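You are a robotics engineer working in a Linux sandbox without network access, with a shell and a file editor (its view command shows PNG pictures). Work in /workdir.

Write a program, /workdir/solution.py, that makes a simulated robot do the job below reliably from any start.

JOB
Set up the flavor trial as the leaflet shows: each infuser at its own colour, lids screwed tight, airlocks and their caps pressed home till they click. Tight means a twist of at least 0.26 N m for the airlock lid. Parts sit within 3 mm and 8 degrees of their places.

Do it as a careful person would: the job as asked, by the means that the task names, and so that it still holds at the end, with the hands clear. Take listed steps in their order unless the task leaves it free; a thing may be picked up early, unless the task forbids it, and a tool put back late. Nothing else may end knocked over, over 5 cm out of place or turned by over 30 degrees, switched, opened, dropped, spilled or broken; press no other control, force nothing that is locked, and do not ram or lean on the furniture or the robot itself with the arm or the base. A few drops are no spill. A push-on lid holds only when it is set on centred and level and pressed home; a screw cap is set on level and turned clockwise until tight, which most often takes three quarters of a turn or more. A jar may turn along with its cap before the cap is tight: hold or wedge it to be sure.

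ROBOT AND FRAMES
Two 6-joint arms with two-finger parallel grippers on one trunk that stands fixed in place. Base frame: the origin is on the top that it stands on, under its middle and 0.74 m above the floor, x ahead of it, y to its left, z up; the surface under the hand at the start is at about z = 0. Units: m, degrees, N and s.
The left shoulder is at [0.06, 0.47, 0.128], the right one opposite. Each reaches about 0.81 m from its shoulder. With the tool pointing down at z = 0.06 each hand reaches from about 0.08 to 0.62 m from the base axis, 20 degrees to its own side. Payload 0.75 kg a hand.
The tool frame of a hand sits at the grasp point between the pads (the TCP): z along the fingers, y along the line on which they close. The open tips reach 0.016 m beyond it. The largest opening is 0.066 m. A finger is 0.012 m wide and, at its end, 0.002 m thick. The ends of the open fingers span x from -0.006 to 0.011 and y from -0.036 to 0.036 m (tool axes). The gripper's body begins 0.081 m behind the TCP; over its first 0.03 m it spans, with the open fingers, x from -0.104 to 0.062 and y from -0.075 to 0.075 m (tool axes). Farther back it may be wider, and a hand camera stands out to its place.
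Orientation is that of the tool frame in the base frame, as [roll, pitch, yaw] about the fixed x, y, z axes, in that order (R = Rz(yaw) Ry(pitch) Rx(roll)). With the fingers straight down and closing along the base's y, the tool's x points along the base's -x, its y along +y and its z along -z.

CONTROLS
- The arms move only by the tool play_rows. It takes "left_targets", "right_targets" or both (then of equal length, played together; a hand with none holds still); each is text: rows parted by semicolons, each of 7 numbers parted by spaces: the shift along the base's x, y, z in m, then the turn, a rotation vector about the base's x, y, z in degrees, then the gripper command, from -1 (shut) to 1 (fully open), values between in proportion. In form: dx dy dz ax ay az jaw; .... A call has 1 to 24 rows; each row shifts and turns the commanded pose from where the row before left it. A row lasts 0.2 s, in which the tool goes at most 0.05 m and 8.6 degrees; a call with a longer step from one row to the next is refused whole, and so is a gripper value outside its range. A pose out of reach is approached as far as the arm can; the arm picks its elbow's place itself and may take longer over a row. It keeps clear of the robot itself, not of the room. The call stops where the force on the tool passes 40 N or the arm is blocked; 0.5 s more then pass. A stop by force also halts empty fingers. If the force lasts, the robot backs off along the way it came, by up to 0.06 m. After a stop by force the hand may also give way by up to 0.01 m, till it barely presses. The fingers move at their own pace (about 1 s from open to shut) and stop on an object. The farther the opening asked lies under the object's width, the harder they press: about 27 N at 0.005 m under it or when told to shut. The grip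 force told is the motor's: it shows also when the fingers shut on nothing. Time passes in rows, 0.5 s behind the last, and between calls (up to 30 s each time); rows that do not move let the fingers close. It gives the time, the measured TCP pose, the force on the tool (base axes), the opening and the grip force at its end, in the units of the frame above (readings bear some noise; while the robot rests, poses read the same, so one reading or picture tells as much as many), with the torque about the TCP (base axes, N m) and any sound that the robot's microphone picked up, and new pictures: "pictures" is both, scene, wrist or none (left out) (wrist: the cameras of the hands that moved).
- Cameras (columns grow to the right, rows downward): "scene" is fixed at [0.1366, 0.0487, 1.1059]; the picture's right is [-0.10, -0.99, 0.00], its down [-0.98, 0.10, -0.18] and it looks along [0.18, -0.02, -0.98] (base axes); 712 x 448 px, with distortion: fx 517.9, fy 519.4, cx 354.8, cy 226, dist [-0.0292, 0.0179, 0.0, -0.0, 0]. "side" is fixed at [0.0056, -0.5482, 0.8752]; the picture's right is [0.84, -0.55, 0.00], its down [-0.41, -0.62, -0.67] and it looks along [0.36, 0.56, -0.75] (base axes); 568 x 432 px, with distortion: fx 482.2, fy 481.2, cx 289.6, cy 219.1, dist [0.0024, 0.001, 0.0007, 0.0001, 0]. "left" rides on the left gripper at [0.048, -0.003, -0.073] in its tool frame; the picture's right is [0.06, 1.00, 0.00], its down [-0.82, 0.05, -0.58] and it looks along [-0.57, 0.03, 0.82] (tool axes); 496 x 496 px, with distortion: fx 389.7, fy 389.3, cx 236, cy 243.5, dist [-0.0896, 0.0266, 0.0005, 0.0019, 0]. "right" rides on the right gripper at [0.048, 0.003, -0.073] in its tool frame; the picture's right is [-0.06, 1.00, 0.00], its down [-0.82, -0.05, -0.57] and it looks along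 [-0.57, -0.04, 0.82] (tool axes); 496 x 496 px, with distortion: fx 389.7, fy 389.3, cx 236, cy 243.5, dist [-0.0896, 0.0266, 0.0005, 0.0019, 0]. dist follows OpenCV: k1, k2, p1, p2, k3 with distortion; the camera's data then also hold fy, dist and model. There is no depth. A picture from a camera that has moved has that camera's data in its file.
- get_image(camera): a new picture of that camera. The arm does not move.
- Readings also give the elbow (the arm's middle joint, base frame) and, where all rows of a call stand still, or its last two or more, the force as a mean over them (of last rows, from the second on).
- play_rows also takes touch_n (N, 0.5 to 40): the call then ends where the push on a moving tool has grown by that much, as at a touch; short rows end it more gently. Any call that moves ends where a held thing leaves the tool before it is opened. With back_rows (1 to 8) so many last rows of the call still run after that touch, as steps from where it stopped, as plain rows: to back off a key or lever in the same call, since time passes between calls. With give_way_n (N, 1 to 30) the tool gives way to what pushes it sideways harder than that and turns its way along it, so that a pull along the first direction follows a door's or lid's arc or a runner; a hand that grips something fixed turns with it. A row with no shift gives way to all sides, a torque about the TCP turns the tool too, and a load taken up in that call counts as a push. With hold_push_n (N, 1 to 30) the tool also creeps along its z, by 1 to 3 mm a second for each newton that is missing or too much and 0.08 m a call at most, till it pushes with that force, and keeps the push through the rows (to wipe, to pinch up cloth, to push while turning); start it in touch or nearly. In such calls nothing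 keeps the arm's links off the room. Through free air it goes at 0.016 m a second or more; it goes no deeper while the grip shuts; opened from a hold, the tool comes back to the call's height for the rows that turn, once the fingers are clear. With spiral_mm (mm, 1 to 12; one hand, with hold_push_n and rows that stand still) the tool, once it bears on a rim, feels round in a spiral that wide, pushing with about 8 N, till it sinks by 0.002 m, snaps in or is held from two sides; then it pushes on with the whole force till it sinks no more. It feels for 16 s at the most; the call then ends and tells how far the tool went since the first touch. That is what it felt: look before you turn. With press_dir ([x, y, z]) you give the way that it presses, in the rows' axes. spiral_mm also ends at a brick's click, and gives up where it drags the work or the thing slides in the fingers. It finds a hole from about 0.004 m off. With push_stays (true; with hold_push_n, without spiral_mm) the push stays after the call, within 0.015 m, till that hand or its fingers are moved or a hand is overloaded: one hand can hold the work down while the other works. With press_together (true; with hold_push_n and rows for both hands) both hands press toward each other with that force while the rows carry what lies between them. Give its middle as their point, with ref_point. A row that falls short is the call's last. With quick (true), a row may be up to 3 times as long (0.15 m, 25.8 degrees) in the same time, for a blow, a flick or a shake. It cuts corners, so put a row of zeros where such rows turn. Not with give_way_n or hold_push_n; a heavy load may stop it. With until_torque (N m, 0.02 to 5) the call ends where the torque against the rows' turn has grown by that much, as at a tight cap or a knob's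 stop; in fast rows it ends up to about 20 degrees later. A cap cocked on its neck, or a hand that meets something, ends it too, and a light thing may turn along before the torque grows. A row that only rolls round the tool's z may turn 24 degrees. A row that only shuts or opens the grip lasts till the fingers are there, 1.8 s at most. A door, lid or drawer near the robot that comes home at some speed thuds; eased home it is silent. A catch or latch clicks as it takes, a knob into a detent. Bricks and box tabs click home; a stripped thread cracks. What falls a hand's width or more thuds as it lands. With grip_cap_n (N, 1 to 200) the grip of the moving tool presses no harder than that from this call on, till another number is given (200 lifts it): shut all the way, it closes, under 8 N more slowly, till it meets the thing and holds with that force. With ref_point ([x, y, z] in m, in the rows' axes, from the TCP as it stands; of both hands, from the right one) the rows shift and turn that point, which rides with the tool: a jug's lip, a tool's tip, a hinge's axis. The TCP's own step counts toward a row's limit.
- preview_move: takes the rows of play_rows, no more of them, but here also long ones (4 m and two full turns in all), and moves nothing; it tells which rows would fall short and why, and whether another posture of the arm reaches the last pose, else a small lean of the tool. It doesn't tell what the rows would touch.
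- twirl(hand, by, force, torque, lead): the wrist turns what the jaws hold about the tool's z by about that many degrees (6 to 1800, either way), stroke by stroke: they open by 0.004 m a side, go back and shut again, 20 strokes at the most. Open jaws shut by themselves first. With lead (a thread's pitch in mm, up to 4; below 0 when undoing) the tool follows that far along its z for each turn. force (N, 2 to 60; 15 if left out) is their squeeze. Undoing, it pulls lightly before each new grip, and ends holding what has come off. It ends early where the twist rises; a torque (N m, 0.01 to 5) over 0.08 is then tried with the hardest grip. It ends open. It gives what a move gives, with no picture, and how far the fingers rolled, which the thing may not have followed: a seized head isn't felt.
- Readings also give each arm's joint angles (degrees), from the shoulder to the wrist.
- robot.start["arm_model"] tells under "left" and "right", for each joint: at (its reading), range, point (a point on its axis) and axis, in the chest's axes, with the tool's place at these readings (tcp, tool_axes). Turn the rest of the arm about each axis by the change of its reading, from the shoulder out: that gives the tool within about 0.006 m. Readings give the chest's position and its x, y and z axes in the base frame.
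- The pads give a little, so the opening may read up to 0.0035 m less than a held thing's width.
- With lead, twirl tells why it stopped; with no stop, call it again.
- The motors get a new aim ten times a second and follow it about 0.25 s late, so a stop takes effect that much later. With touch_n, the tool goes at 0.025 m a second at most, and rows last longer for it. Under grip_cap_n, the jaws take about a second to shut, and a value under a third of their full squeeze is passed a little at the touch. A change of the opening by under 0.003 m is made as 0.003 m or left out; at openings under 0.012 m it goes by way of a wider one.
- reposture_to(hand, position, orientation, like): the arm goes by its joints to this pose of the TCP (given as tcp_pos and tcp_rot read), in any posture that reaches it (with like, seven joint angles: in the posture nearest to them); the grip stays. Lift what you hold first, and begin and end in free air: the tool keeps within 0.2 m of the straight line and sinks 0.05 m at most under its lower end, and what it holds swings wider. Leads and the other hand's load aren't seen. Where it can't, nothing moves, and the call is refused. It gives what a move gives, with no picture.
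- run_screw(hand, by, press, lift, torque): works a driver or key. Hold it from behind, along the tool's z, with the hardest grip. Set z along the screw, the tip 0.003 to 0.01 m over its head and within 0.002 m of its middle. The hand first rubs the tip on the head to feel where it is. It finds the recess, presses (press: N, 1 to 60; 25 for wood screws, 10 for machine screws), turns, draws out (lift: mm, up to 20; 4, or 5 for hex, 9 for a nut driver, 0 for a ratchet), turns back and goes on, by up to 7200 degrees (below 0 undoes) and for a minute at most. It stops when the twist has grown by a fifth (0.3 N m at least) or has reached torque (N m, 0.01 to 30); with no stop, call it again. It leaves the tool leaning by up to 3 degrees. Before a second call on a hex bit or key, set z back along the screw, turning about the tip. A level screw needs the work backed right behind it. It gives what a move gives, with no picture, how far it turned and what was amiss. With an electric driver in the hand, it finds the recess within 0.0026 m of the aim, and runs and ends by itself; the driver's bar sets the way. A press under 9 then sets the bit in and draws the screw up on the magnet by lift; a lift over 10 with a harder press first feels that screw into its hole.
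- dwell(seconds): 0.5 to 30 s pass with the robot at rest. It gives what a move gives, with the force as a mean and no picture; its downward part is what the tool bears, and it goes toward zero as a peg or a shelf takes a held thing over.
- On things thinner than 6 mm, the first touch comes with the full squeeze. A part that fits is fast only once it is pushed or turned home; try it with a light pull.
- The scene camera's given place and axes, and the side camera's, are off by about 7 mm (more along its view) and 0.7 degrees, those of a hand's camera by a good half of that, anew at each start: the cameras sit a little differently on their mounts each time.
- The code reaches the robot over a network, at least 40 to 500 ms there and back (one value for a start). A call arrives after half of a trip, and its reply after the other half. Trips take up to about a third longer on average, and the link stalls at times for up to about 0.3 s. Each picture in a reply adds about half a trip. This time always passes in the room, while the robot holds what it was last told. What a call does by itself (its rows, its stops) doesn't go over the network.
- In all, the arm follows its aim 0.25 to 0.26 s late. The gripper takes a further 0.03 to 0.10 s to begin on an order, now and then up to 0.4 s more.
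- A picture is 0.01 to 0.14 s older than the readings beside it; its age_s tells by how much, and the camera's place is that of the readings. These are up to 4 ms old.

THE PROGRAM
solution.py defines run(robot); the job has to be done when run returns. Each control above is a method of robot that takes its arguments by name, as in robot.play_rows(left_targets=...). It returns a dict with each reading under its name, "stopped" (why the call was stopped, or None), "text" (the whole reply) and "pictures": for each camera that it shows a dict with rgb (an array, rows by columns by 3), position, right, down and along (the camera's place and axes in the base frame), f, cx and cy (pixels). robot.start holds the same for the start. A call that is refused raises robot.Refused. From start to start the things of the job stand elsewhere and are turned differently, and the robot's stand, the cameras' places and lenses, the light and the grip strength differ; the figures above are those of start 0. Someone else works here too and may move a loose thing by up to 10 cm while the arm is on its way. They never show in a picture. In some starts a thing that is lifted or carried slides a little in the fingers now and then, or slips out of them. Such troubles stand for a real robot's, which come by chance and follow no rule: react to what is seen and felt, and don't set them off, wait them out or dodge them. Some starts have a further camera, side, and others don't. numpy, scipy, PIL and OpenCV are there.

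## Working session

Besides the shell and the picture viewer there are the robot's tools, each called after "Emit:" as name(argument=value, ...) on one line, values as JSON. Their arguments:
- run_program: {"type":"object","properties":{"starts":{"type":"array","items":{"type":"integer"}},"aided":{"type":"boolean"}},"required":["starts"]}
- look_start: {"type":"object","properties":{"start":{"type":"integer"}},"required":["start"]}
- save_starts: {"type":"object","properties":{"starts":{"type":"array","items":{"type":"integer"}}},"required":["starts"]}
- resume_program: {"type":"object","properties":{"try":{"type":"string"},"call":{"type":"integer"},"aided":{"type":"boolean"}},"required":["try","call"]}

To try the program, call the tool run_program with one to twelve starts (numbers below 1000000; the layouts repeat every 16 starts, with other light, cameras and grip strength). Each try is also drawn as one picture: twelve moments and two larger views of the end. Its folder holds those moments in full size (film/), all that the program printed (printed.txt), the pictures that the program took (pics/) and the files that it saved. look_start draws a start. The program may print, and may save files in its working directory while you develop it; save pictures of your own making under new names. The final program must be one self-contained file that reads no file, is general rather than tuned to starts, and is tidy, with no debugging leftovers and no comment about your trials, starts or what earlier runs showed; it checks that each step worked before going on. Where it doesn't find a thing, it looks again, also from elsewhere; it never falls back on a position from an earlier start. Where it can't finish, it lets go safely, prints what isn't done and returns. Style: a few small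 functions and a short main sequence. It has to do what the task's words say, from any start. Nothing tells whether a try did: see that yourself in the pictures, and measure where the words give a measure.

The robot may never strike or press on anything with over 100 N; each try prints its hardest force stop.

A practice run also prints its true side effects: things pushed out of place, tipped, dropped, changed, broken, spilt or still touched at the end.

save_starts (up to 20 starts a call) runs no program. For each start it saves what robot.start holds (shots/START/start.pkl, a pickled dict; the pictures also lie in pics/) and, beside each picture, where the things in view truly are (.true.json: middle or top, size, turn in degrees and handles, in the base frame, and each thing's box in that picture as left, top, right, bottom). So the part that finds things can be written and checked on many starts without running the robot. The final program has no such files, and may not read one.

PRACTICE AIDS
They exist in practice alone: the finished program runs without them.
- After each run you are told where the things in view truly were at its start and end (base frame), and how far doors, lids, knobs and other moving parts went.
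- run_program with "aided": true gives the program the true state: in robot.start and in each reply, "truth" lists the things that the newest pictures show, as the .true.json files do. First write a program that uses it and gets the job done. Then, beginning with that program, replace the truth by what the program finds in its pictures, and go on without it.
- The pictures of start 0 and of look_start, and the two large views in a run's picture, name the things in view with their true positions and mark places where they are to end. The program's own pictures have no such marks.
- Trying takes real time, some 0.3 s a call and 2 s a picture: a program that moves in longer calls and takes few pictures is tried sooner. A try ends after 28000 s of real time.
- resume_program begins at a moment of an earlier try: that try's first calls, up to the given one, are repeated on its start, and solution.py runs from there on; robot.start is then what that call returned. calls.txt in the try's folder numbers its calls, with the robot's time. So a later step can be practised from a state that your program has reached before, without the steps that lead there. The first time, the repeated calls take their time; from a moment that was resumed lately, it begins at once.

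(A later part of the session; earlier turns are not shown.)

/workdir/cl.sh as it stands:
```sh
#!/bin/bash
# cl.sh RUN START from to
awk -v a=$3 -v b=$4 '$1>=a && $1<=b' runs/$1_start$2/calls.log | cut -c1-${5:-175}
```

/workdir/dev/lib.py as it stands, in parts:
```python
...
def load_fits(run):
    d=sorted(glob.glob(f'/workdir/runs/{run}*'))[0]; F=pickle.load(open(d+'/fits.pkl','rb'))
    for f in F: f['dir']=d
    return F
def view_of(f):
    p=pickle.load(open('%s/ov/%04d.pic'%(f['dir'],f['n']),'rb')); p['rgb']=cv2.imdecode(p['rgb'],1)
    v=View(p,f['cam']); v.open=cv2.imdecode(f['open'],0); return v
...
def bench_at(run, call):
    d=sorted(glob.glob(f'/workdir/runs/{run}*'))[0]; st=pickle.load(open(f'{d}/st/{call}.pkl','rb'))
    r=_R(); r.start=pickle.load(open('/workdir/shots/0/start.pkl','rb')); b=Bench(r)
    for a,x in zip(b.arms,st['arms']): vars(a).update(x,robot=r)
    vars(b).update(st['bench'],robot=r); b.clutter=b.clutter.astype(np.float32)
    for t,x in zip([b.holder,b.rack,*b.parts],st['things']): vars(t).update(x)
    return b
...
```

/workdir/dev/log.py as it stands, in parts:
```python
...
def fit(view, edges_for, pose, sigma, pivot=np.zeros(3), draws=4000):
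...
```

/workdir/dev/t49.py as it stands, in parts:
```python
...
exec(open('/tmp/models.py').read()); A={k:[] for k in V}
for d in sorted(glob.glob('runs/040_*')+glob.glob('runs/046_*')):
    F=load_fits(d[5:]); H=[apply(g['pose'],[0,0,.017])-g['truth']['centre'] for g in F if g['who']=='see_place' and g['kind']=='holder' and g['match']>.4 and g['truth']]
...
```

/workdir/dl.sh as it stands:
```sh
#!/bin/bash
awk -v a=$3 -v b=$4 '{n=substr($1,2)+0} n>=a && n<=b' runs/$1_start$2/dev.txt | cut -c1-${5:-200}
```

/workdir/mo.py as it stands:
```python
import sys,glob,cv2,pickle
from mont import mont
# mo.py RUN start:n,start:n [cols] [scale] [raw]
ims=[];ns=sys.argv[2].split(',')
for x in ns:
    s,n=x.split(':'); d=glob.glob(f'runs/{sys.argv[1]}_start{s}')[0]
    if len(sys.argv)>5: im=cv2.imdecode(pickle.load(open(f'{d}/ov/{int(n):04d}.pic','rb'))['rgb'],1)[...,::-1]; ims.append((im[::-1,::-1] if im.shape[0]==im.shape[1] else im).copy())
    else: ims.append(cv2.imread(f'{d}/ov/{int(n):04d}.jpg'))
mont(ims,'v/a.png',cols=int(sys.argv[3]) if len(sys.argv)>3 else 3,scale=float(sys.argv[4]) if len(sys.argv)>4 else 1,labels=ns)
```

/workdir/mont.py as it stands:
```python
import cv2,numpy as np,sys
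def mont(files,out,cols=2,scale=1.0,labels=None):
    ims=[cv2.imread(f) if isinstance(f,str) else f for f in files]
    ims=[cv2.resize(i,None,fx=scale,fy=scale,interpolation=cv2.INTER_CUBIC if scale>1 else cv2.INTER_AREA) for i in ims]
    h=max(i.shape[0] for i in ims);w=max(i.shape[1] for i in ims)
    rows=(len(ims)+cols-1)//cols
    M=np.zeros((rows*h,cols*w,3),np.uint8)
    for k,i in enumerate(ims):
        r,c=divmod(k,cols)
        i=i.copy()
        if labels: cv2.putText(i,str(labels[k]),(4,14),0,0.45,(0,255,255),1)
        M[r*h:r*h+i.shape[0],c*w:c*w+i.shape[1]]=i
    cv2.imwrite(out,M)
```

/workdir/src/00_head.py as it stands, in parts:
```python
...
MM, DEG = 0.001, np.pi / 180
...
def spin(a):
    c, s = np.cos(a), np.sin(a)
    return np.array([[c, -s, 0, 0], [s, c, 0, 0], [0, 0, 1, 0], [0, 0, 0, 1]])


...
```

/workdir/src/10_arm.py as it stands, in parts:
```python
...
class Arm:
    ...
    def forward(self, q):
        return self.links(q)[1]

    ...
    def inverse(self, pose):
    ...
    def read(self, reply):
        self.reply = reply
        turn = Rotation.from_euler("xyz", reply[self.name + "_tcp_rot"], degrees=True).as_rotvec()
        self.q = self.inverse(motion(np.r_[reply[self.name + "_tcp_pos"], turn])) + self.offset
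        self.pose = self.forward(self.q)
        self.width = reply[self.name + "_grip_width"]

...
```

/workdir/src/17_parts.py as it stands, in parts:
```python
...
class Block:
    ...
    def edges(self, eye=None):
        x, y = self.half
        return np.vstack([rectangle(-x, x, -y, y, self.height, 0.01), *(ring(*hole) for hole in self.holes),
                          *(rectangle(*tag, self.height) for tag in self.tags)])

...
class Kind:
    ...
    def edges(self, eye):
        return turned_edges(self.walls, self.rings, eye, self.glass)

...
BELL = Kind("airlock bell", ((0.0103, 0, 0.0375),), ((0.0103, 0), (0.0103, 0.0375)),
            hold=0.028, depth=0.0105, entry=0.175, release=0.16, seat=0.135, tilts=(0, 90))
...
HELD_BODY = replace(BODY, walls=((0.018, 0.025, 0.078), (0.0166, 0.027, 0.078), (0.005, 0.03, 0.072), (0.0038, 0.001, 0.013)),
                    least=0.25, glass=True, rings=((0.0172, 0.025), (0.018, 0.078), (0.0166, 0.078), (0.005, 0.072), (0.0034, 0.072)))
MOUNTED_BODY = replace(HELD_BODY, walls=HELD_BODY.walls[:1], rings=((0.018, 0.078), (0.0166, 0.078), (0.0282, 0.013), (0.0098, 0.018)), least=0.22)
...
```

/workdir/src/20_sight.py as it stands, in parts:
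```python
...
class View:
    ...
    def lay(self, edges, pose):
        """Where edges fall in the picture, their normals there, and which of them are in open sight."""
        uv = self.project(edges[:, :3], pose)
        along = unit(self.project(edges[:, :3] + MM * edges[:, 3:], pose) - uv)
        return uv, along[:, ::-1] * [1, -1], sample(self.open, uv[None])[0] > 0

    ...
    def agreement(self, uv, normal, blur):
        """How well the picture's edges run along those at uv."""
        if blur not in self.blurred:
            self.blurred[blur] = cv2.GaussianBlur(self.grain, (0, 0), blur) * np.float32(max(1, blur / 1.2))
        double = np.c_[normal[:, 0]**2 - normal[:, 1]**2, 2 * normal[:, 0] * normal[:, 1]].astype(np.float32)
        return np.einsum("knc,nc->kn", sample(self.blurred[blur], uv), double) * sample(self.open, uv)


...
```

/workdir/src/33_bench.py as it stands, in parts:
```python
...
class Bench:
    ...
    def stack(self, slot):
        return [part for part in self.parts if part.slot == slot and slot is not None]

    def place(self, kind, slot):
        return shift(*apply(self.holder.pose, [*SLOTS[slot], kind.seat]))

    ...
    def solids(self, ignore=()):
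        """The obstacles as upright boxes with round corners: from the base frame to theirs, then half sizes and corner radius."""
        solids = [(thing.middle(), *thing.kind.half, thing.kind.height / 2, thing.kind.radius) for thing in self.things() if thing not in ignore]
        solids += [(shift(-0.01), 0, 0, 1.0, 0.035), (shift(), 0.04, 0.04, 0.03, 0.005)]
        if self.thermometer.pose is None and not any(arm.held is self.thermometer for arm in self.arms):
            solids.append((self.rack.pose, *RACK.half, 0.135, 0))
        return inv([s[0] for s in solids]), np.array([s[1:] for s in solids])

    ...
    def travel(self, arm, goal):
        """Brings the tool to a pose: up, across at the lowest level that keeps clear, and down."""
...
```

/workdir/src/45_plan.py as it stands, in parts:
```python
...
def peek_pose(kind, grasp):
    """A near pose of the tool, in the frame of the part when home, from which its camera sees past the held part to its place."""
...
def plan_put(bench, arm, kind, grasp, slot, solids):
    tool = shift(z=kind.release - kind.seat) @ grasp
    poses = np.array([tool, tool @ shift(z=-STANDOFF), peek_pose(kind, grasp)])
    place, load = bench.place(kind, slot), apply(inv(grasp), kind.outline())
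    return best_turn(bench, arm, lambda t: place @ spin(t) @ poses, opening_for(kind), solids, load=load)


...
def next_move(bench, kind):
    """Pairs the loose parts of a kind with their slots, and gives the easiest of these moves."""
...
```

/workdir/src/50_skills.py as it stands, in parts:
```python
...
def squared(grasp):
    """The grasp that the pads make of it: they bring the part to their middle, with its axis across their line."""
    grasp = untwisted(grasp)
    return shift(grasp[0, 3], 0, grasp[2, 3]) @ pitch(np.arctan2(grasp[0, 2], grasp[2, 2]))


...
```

```bash
cd /workdir && ./dl.sh 046 65 660 680 170 | grep -v refine; ./cl.sh 046 65 672 680 170; ./dl.sh 046 65 780 840 150 | grep -v "refine\|holder"; for s in 65 67 71 72 77 79; do grep -h "see_place body" runs/046_start$s/dev.txt | awk '{printf "%s ",$5}'; echo; done; python3 mo.py 046 65:803,65:835,65:862 3 1
```

```text
[661]    press None [-0.1 -0.6  0.8] F [ 3.5 -2.8  4.4] Mz -0.07 w 0.0 g 15
[662]    press 8 [-0.4 -0.6  0.4] F [ 1.7 -1.  12.8] Mz -0.02 w 0.0 g 15
[663]    HEARD ['heard: snap']
[663]    press 13 [-0.6 -0.8 -0.8] F [ 1.5 -0.4 18.1] Mz 0.01 w 0.0 g 15
[664]    press 13 [-0.6 -1.2 -0.2] F [-0.8  2.3 -4. ] Mz -0.10 w 0.0 g 15
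[665]    press 13 [-1.  -0.7 26.3] F [-2.   4.8 -5. ] Mz 0.05 w 0.0 g 15
[665] === advance airlock body t 1142
[665] pick_up airlock body right slot 1 tilt -70 head 48 open 51 cost 18.9 turn True at [487.8 -69.8  14.5]
[672]   fit examine body 0.60/1.00 moved [ 0.5 -0.7  1.2] tilt 88.8 | err [ 0.3 -1.5 -2.3] tilt 90
[677]   fit examine body 0.59/1.00 moved [-0.9 -0.1  1.5] tilt 89.5 | err [-0.6 -1.6 -0.8] tilt 90
[678] !!! MISHAP the right hand has met something
[678] === recover
673 r line_up<pick_up [473.9 -90.5  68.3] F [-8.  -8.   0.3] w 50.8 bod[488, -69, 18]/90/-17
674 r settle<line_up [468.  -91.6  57.9] F [0.5 0.2 0.9] w 50.8 bod[488, -69, 18]/90/-17
675 r settle<line_up [473.2 -90.   64.6] F [3.3 2.7 1.2] w 50.8 bod[488, -69, 18]/90/-17
676 r settle<line_up [470.9 -90.   62.3] F [4.9 2.9 1.6] w 50.8 bod[488, -69, 18]/90/-17
678 r reach_in<pick_up [485.3 -75.5  56.5] F [-4.8 -4.8 16.3] w 50.8 bod[488, -69, 18]/90/-17
679 r recover<persist [486.7 -73.1  60.4] F [-2.6 -2.5 -2.5] w 50.8 bod[488, -69, 18]/90/-17
680 r recover<persist [478.8 -78.2  83.3] F [ 9.6  7.7 -1.9] w 50.8 bod[488, -69, 18]/90/-17
[785] lower -> None s(4.4,-0.3,-4.1) s(-1.7,1.1,-1.9) s(0.9,1.4,-1.0) s(0.6,0.0,1.2) 176(0.4,-0.0,-1.6|4) 173(-0.4,0.4,-0.5|4) 169(-0.0,0.6,-0.6|4) 16
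[786]   fit see_held bell 0.80/0.81 moved [ 0.9 -0.9 -4. ] tilt 0.4 | err [ 1.1 -3.  -6.7] tilt 2
[790]   fit check_seat bell 0.73/1.00 moved [-1.   0.2  0.7] tilt 0.4 | err [ 0.2 -2.9 -0.5] tilt 0
[790] === advance airlock bell t 1358
[790] pick_up airlock bell right slot 0 tilt 36 head -100 open 37 cost 5.3 turn True at [ 450.  -262.    18.8]
[793]   fit examine bell 0.80/1.00 moved [-1.5 -5.  -3.4] tilt 0.1 | err [-1.5 -3.  -3.6] tilt 0
[797]   fit examine bell 0.76/1.00 moved [ 0.1 -0.4 -0. ] tilt 0.3 | err [-1.4 -3.5 -3.7] tilt 0
[798] reach_in -> [ 1.5 -0.2  3. ] F [11.2  8.4 -3. ] Mz 0.04 w 36.9 g 0
[799] pick_up -> airlock bell right slot 0 tilt 36 head -100 open 37 cost 4.5 turn True at [ 448.6 -267.5   15.3] F [10.2  6.8 -0.2] Mz 0.04 w 19.6 g 
[803]   fit see_held bell 0.84/0.62 moved [-0.1 -0.2  1.1] tilt 45.7 | err [-0.1 -1.3  2.6] tilt 46
[803]   fit see_place body 0.00/0.00 moved [0. 0. 0.] tilt 0.0 | err [-0.5 -0.9  0. ] tilt 0
[803] !!! MISHAP the airlock body is not seen in its place
[803] === recover
[803] set_down airlock bell
[807]   fit see_held bell 0.84/0.62 moved [-0.2  0.2  0.2] tilt 50.7 | err [-0.1 -0.4  2.1] tilt 51
[808]    STOPPED stopped in row 13 (right hand): the force on the tool passed its limit at 43 N (the readings are from after the stop); the commanded 
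[808] !!! MISHAP the right hand has met something
[808] === recover
[808] set_down airlock bell
[812]   fit see_held bell -0.07/0.61 moved [-0.9 -0.2  1. ] tilt 1.7 | err [ -1.9  -0.3 -14.5] tilt 21
[812]   fit see_held bell 0.44/0.56 moved [ 1.7 12.2 13.2] tilt 10.5 | err [ 0.7 12.2 -2.2] tilt 21
[823] === advance airlock bell t 1428
[823] pick_up airlock bell left slot 0 tilt 0 head 50 open 37 cost 1.2 turn True at [180.  180.   18.8]
[827]   fit examine bell 0.80/1.00 moved [-2.2 -4.2  1.9] tilt 0.1 | err [-1.2  1.8  1.6] tilt 0
[830]   fit examine bell 0.77/1.00 moved [-0.1 -0.2 -0.4] tilt 0.1 | err [-1.3  1.6  1.2] tilt 0
[831] reach_in -> [ 1.  -1.2  1.1] F [ 1.2 -0.6  3.1] Mz -0.02 w 37.1 g 0
[832] pick_up -> airlock bell left slot 0 tilt -0 head 50 open 37 cost 0.3 turn True at [177.7 175.6  20.2] F [ 2.9 -3.9  6.3] Mz -0.05 w 19.6 g 18 gr
[835]   fit see_held bell 0.80/0.48 moved [ 0.1 -0.1 -1.3] tilt 0.0 | err [0.1 3.4 0.4] tilt 0
[835]   fit see_place body 0.18/1.00 moved [ 0.6 -2.3  0.3] tilt 0.5 | err [-26.9  -4.2   0.3] tilt 0
[835] !!! MISHAP the airlock body is not seen in its place
[835] === recover
[835] set_down airlock bell
[838]   fit see_held bell 0.71/0.48 moved [ 0.2  0.2 -0.6] tilt 0.3 | err [-1.2  2.8 -0.3] tilt 0
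0.57/0.89 0.56/0.70 0.00/0.00 0.18/1.00 0.17/1.00 0.17/1.00 0.16/1.00 0.17/1.00 0.16/1.00 
0.41/0.99 0.41/0.79 0.35/0.75 0.41/0.93 0.43/0.87 0.36/0.94 
0.46/0.97 0.45/0.60 0.43/0.91 0.41/0.83 0.39/0.88 0.43/0.93 0.50/0.93 
0.45/0.79 0.47/0.90 0.48/0.84 0.47/0.82 0.41/0.91 0.32/0.79 
0.53/0.87 0.50/0.94 0.56/0.76 0.50/0.93 
0.39/1.00 0.44/0.90 0.55/0.46 0.39/0.94 0.49/0.85 0.40/0.85 
```

View /workdir/v/a.png

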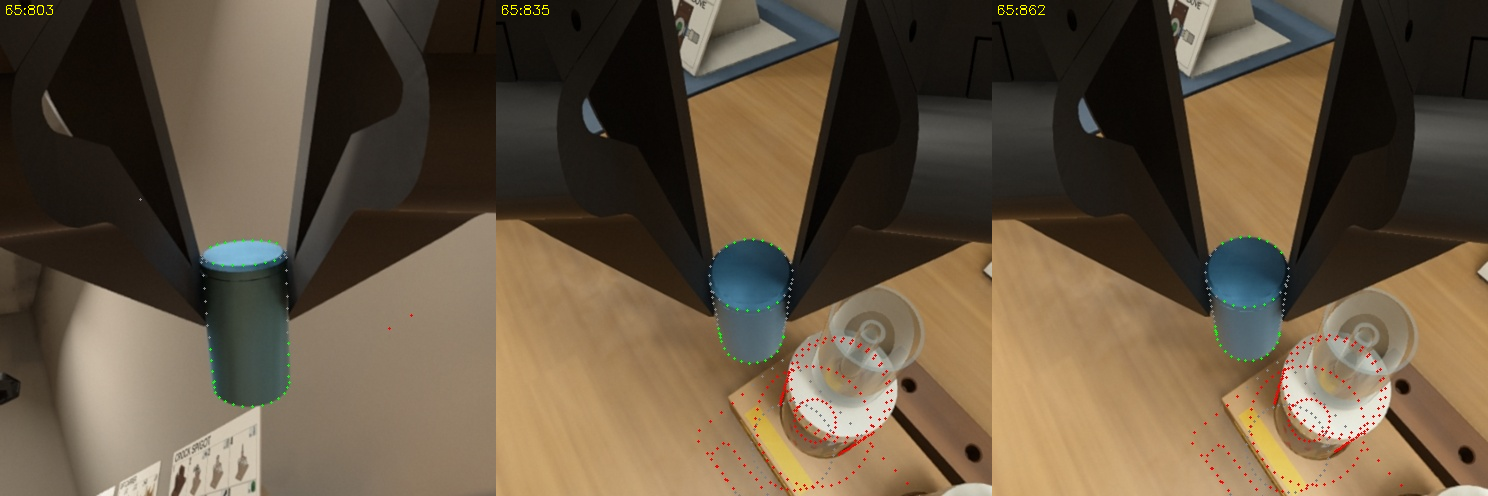

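```bash
cd /workdir && ./cl.sh 046 65 799 812 130; grep "check_holder\|spot -> holder" runs/046_start65/dev.txt | cut -c1-130 | head -9; cat > /tmp/t.py <<'EOF'
exec(open('/workdir/dev/lib.py').read())
b=bench_at('046_start65',790); m=next_move(b,BELL); a=m.arm
a.q=a.aim=a.inverse(m.take); a.pose=m.take; a.held=m.part; a.grasp=g=squared(inv(m.part.pose)@m.take); b.park=lambda a:0
t=plan_put(b,a,BELL,g,0,b.solids(b.stack(0))); print(t)
def go(path):
    for q in path[::3]+path[-1:]: print(q/DEG,a.forward(q)[:3,3]*1000)
    a.q=path[-1]; a.pose=a.forward(a.q); a.aim=a.q; print('--')
a.go=go; b.travel(a,b.place(BELL,0)@spin(t[1])@peek_pose(BELL,g))
EOF
timeout 100 python3 /tmp/t.py
```

```text
799 r grip<pick_up [ 445.1 -263.1   31.6] F [10.2  6.8 -0.2] w 19.6 bel[450, -264, 19]/0/-107
800 r travel<put_in [ 442.8 -269.2  232.2] F [-12.4  -9.   -4.2] w 19.6 bel[445, -268, 219]/0/-108
801 r travel<put_in [303.5 -78.5 242.8] F [2.9 7.3 3.3] w 19.6 bel[309, -69, 230]/20/-20 bel[322, -84, 154]/0/-129 lid[323, -86, 1
802 r travel<put_in [307.4  18.6 274.4] F [-0.4  1.4  4.3] w 19.6 bel[298, 40, 258]/47/29 bel[316, 9, 154]/0/-136 bod[317, 9, 136]
804 r travel<set_down [388.2  14.3 227.2] F [ 2.2  7.1 -1.5] w 19.6 bel[392, 34, 223]/45/-18
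805 r travel<set_down [179.8  63.2 233.6] F [ 0.4  9.7 -1.5] w 19.6 bel[165, 81, 218]/47/41
806 r travel<set_down [204.7  67.  245.2] F [-1.2 -7.3  0.9] w 19.6 bel[190, 87, 232]/51/37
808 r line_up<set_down [303.9  72.4  50.8] F [3.3 7.5 3.9] w 19.4 bod[338, 105, 136]/0/37 inf[338, 105, 83]/0/122 jar[337, 104, 56
809 r travel<set_down [184.2 179.3 133.6] F [0.5 1.1 2.6] w 19.4 bel[183, 184, 129]/21/78
810 r travel<set_down [184.3 178.8  77.8] F [0.1 0.8 3.6] w 19.4 bel[182, 183, 74]/21/78
811 r travel<set_down [186.2 174.8  59.6] F [ 3.4 15.6 -2.1] w 19.4 bel[182, 179, 56]/21/79
[6] spot -> holder 0.58 [300. -16.]
[684]   fit check_holder holder 0.59/0.43 moved [-0.6 -0.5 -0.6] tilt 0.0 | err [-1.7  1.8 -0.6] tilt 0
[684] spot -> holder 0.40 [314. -12.]
[684]   fit check_holder holder 0.42/1.00 moved [-0.9 -1.9 -0.9] tilt 0.0 | err [-1.9  1.1 -0.9] tilt 0
[823]   fit check_holder holder 0.26/0.44 moved [2.1 3.7 0.2] tilt 0.0 | err [-14.3   1.3   0.2] tilt 0
[823] spot -> holder 0.10 [ 286. -148.]
[823]   fit check_holder holder 0.05/1.00 moved [0.  1.4 0.2] tilt 0.0
[849]   fit check_holder holder 0.26/0.43 moved [2.  3.6 0.1] tilt 0.0 | err [-14.3   1.2   0.1] tilt 0
[849] spot -> holder 0.10 [164. 210.]
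(np.float64(0.8060053356661061), np.float64(1.2217304763960306))
[ 38.6  40.1  67.5 -23.3 100.1 140.1] [ 449.8 -259.    66.6]
[ 38.6  35.4  59.3 -24.8 111.9 134.7] [ 447.2 -261.1  151.6]
[ 38.6  36.   41.9 -29.1 126.9 126. ] [ 444.5 -263.2  236.7]
[ 42.1  37.9  32.8 -28.7 126.  106.2] [ 446.2 -225.6  254.3]
[ 47.5  36.2  35.7 -22.8 114.2  84.8] [ 439.7 -160.6  242.3]
[ 52.9  34.5  38.7 -17.  102.4  63.3] [418.9 -90.6 236.4]
[ 58.2  32.9  41.7 -11.1  90.6  41.8] [383.5 -20.7 238. ]
[63.6 31.2 44.6 -5.2 78.7 20.4] [335.   44.  247.6]
[69.  29.5 47.6  0.7 66.9 -1.1] [276.6  99.4 265. ]
[69.  28.5 52.9  0.7 62.6 -1.1] [276.6  99.4 246.3]
--
[69.  28.  56.7  0.7 59.4 -1.2] [276.6  99.4 231.3]
[69.  28.  56.7  0.7 59.4 -1.2] [276.6  99.4 231.3]
--
```

```bash
cd /workdir && ./dl.sh 046 71 786 830 150 | grep -v "refine"; ./cl.sh 046 71 792 815 110;  ./dl.sh 046 79 300 330 170 | grep -v refine; ./cl.sh 046 79 305 313 170
```

```text
[786]   fit examine bell 0.79/1.00 moved [ 0.7 -1.  -2.9] tilt 0.1 | err [-4.9 -6.8 -4.3] tilt 0
[789]   fit examine bell 0.83/1.00 moved [0.6 1.1 3.2] tilt 0.1 | err [-4.3 -5.7 -1.1] tilt 0
[790] reach_in -> [-0.2 -0.7 -1.2] F [3.1 1.1 1.4] Mz 0.10 w 36.7 g 0
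[791] pick_up -> airlock bell right slot 1 tilt -24 head 30 open 37 cost 2.0 turn True at [ 407.7 -289.7   17.9] F [-1.4 -0.4  0.8] Mz 0.07 w 20.2 g 1
[795]   fit see_held bell 0.71/0.81 moved [ 0.6  1.5 -1.9] tilt 24.5 | err [-3.4 -4.4 -2.1] tilt 24
[795]   fit see_place holder 0.49/0.07 moved [-1.  -1.4 -0.9] tilt 0.0 | err [-3.2 -5.6 -0.9] tilt 0
[795]   fit see_place body 0.45/0.60 moved [-1.2 -2.4  0.1] tilt 0.1 | err [-4.  -5.5  0.1] tilt 0
[798] !!! MISHAP the right hand has met something
[798] === recover
[798] set_down airlock bell
[801]   fit see_held bell 0.83/0.79 moved [-0.3  0.1 -0.2] tilt 5.2 | err [-4.5 -5.2 -1.8] tilt 5
[811] !!! MISHAP it found no way there; nothing moved
[811] === recover
[818]   fit check_holder holder 0.49/0.44 moved [ 1.   3.3 -0.3] tilt 0.0 | err [-1.2 -0.9 -0.3] tilt 0
[818] spot -> holder 0.39 [332.   2.]
[818]   fit check_holder holder 0.38/1.00 moved [-0.3  1.8 -0.4] tilt 0.0 | err [-1.3 -1.2 -0.4] tilt 0
[818] === advance airlock bell t 1257
[818] pick_up airlock bell left slot 1 tilt 12 head -80 open 37 cost 2.1 turn True at [ 150.7 -118.1   18. ]
[822]   fit examine bell 0.69/1.00 moved [-0.1  0.9 -0.4] tilt 0.2 | err [-3.4 -1.2 -1.5] tilt 0
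[825]   fit examine bell 0.70/1.00 moved [ 0.3  0.2 -0.1] tilt 0.4 | err [-3.1 -0.9 -1.6] tilt 0
[826] reach_in -> [-0.3 -0.8 -0.1] F [0.7 0.8 3.3] Mz -0.10 w 37.0 g 0
[827] pick_up -> airlock bell left slot 1 tilt 12 head -80 open 37 cost 1.4 turn True at [ 150.9 -116.9   17.4] F [-0.1  3.7  3.3] Mz -0.11 w 19.9 g 1
[830]   fit see_held bell 0.65/0.60 moved [ 0.3 -0.1  0.3] tilt 0.8 | err [-1.1 -4.4  0.4] tilt 0
[830]   fit see_place holder 0.59/0.14 moved [-0.2 -0.1 -0.3] tilt 0.0 | err [-2.4 -4.3 -0.3] tilt 0
[830]   fit see_place body 0.43/0.91 moved [ 0.7 -0.1  1.2] tilt 0.6 | err [-2.4 -3.3  0.9] tilt 0
792 r travel<put_in [ 416.2 -277.6  261. ] F [-13.6  -8.1 -10.6] w 20.2 bel[412, -284, 244]/2/-67
793 r travel<put_in [ 318.  -107.2  255.8] F [5.2 9.9 3. ] w 20.2 bel[336, -114, 239]/16/38 bel[335, -66, 154]
794 r travel<put_in [286.3   3.5 239.1] F [1.5 5.6 1. ] w 20.2 bel[303, 12, 220]/24/117 hol[333, 5, 17]/0/-90
796 r line_up<lower [275.2 -34.9 208.5] F [-1.2  0.3  1.9] w 20.2 bel[284, -30, 184]/8/136
797 r settle<line_up [277.6 -69.4 156.7] F [-3.4 -7.8 -2. ] w 20.2 bel[295, -73, 138]/9/106
798 r settle<line_up [296.1 -37.7 178.8] F [ 2.2  2.3 -4. ] w 20.2 bel[308, -35, 155]/3/123 bel[335, -66, 154]
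799 r travel<set_down [210.3 -78.9  67. ] F [1.  0.7 3.7] w 20.2 bel[227, -77, 47]/3/118
800 r travel<set_down [202.1 -55.2  71.2] F [-4.  -6.   1.2] w 20.2 bel[213, -52, 48]/5/127
802 r line_up<set_down [208.4 -64.6  48.9] F [-1.1 -6.7  0.2] w 20.2 bel[224, -65, 28]/3/121
803 r settle<line_up [215.2 -53.5  54.9] F [0.8 0.2 3.9] w 20.2 bel[229, -52, 33]/1/123
804 r settle<line_up [208.7 -57.3  50.5] F [1.9 0.7 4.4] w 20.2 bel[223, -57, 29]/1/123
805 r settle<line_up [211.8 -57.   54.8] F [0.9 0.8 2.7] w 20.2 bel[226, -56, 33]/1/122
806 r set_down<recover [214.  -57.4  39.7] F [ 0.4 -1.4  7.1] w 20.2 bel[229, -57, 19]/1/121
807 r let_go<set_down [214.5 -56.9  39.4] F [-1.3 -6.3  4.8] w 20.2 bel[230, -56, 19]/3/120
808 r grip<let_go [214.8 -57.   39.6] F [-0.7 -2.6 -0.5] w 37.2 bel[231, -57, 19]/0/120
809 r let_go<set_down [176.4 -74.9 107.3] F [-0.3  0.4 -4.5] w 37.2 bel[154, -116, 19]/0/-102
810 r park<overview [ 417.3 -389.2  377.6] F [-12.5  -2.8 -14.3] w 37.2
811 r park<overview [ 420.1 -397.5  375.9] F [4.4 1.  3.7] w 37.2
812 r recover<persist [ 456.5 -278.3  358.3] F [-1.6 -1.2  0.1] w 37.2
813 r recover<persist [ 456.7 -276.7  357.3] F [-6.  -4.1 -5.1] w 37.2
814 r park<overview [ 490.6 -383.6  347.9] F [-19.3  -4.  -26. ] w 37.2
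815 r park<overview [ 490.2 -392.8  339.1] F [ -6.7  -1.8 -18. ] w 37.2
[304] lower -> None s(2.1,-1.5,-3.8) s(-1.1,0.6,-1.0) s(1.1,-0.7,0.8) s(0.6,1.6,4.9) 108(-0.3,0.8,3.3|3) 104(-0.2,1.4,5.7|4) 101(-0.2,1.1,4.9|5) 97(0.2,0.9,4.7|7) 94(0.8,
[305]   fit see_held lid 0.59/0.89 moved [-0.2 -1.2  1. ] tilt 5.1 | err [-2.  -3.  -0.1] tilt 5
[309]   fit come_off_lid lid 0.13/0.96 moved [-4.5 -1.6 -4.8] tilt 5.3
[311]   fit come_off_lid lid 0.12/0.93 moved [-2.5 -1.1 -0.1] tilt 3.9
[313]   fit check_seat lid 0.22/1.00 moved [-0.2 -8.7 -0.3] tilt 4.5
[313] !!! MISHAP the lid did not stay in its place
[313] === recover
[319]   fit check_holder holder 0.54/0.43 moved [ 0.8  1.2 -0.4] tilt 0.0 | err [-1.4 -1.6 -0.4] tilt 0
[319] spot -> holder 0.47 [266. -22.]
[319]   fit check_holder holder 0.51/1.00 moved [ 0.  -2.2 -0.8] tilt 0.0 | err [-2.  -2.2 -0.8] tilt 0
[319] === advance lid t 480
[320] spot -> lid 0.84 [132. -88.]
[320] spot -> lid 0.53 [135.2 -88.3] fallen
[324]   fit <genexpr> lid 0.71/1.00 moved [-2.2  2.   1.3] tilt 0.0 | err [-3.2 -1.   1.3] tilt 0
[324]   fit examine lid 0.71/1.00 moved [-0.   0.1  0.2] tilt 0.0 | err [-3.2 -0.9  1.4] tilt 0
[324] pick_up lid right slot 1 tilt 0 head -50 open 66 cost 1.5 turn True at [ 448. -184.   11.]
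[330]   fit examine lid 0.71/1.00 moved [ 0.3 -6.3  1.1] tilt 0.0
306 r let_go<put_in [267.2  11.3 117.6] F [-0.2 -4.3 -4.8] w 54.5 lid[272, 2, 113]/5/20 inf[273, 1, 83]/0/-18 jar[273, 1, 56]/0/148
307 r grip<let_go [266.8  11.9 118.2] F [ 1.8  1.8 -2.8] w 65.5 inf[272, 0, 83]/0/-20 jar[272, 1, 56]/0/148 hol[268, -22, 17]/0/-92
308 r come_off_lid<let_go [266.7  12.5 114.8] F [5.3 9.7 2.4] w 65.5 inf[272, 0, 83]/0/-20 jar[272, 1, 56]/0/148 hol[268, -22, 17]/0/-92
310 r come_off_lid<let_go [264.1  11.8 109.2] F [ 0.8 -1.8 -0.5] w 65.5 inf[272, 0, 83]/0/-20 jar[272, 1, 56]/0/148 hol[268, -22, 17]/0/-92
312 r let_go<put_in [257.6  10.8 164. ] F [ 1.3  0.6 -4. ] w 65.5 inf[272, 0, 83]/0/-20 jar[272, 1, 56]/0/148 hol[268, -22, 17]/0/-92
```

```bash
cd /workdir && cat > dev/t50.py <<'EOF'
exec(open('/workdir/dev/lib.py').read())
R=lambda **k: replace(HELD_BODY,**k)
M=((.018,.078),(.0166,.078)); T=((.005,.072),(.0034,.072))
V={'mouth':R(walls=(),rings=M),'m+tube':R(walls=(),rings=M+T),'m+t+floor':R(walls=(),rings=M+T+((.0172,.025),))}
A={}
for d in sorted(glob.glob('runs/040_start4[89]')+glob.glob('runs/046_*')):
    for f in load_fits(d[5:]):
        if f['kind']=='airlock body' and f['who'] in('see_place','check_seat') and f['match']>.2:
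            v=view_of(f); absent=d.endswith('75'); r=fit(v,MOUNTED_BODY.edges,f['prior'],f['sigma'],f['pivot'],1500); o=[r.match]
            for k,m in V.items():
                uv,nm,seen=v.lay(m.edges((inv(r.pose)@v.pose)[:3,3]),r.pose); o.append(v.agreement(uv[None],nm,.6).sum()/max(seen.sum(),12))
            A.setdefault(absent,[]).append(o)
            if not absent and min(o[1:])<.17: print(d,f['n'],f['who'],np.array(o)*100)
for k,O in A.items(): O=np.array(O)*100; print('absent' if k else 'present',len(O),'mean',O.mean(0),'min',O.min(0),'p5',np.percentile(O,5,axis=0),'max',O.max(0))
EOF
timeout 400 python3 dev/t50.py
```

```text
runs/046_start68 740 check_seat [31.2 -5.3 -4.3 -4.8]
present 98 mean [47.3 51.6 45.  39.2] min [26.7 -5.3 -4.3 -4.8] p5 [38.3 40.9 30.  24.6] max [61.5 70.5 69.9 60.4]
absent 9 mean [36.9  0.9  2.7  2.6] min [32.6 -5.1 -0.3  0. ] p5 [33.8 -5.1  0.2  0.5] max [38.9  4.4  4.2  3.4]
```

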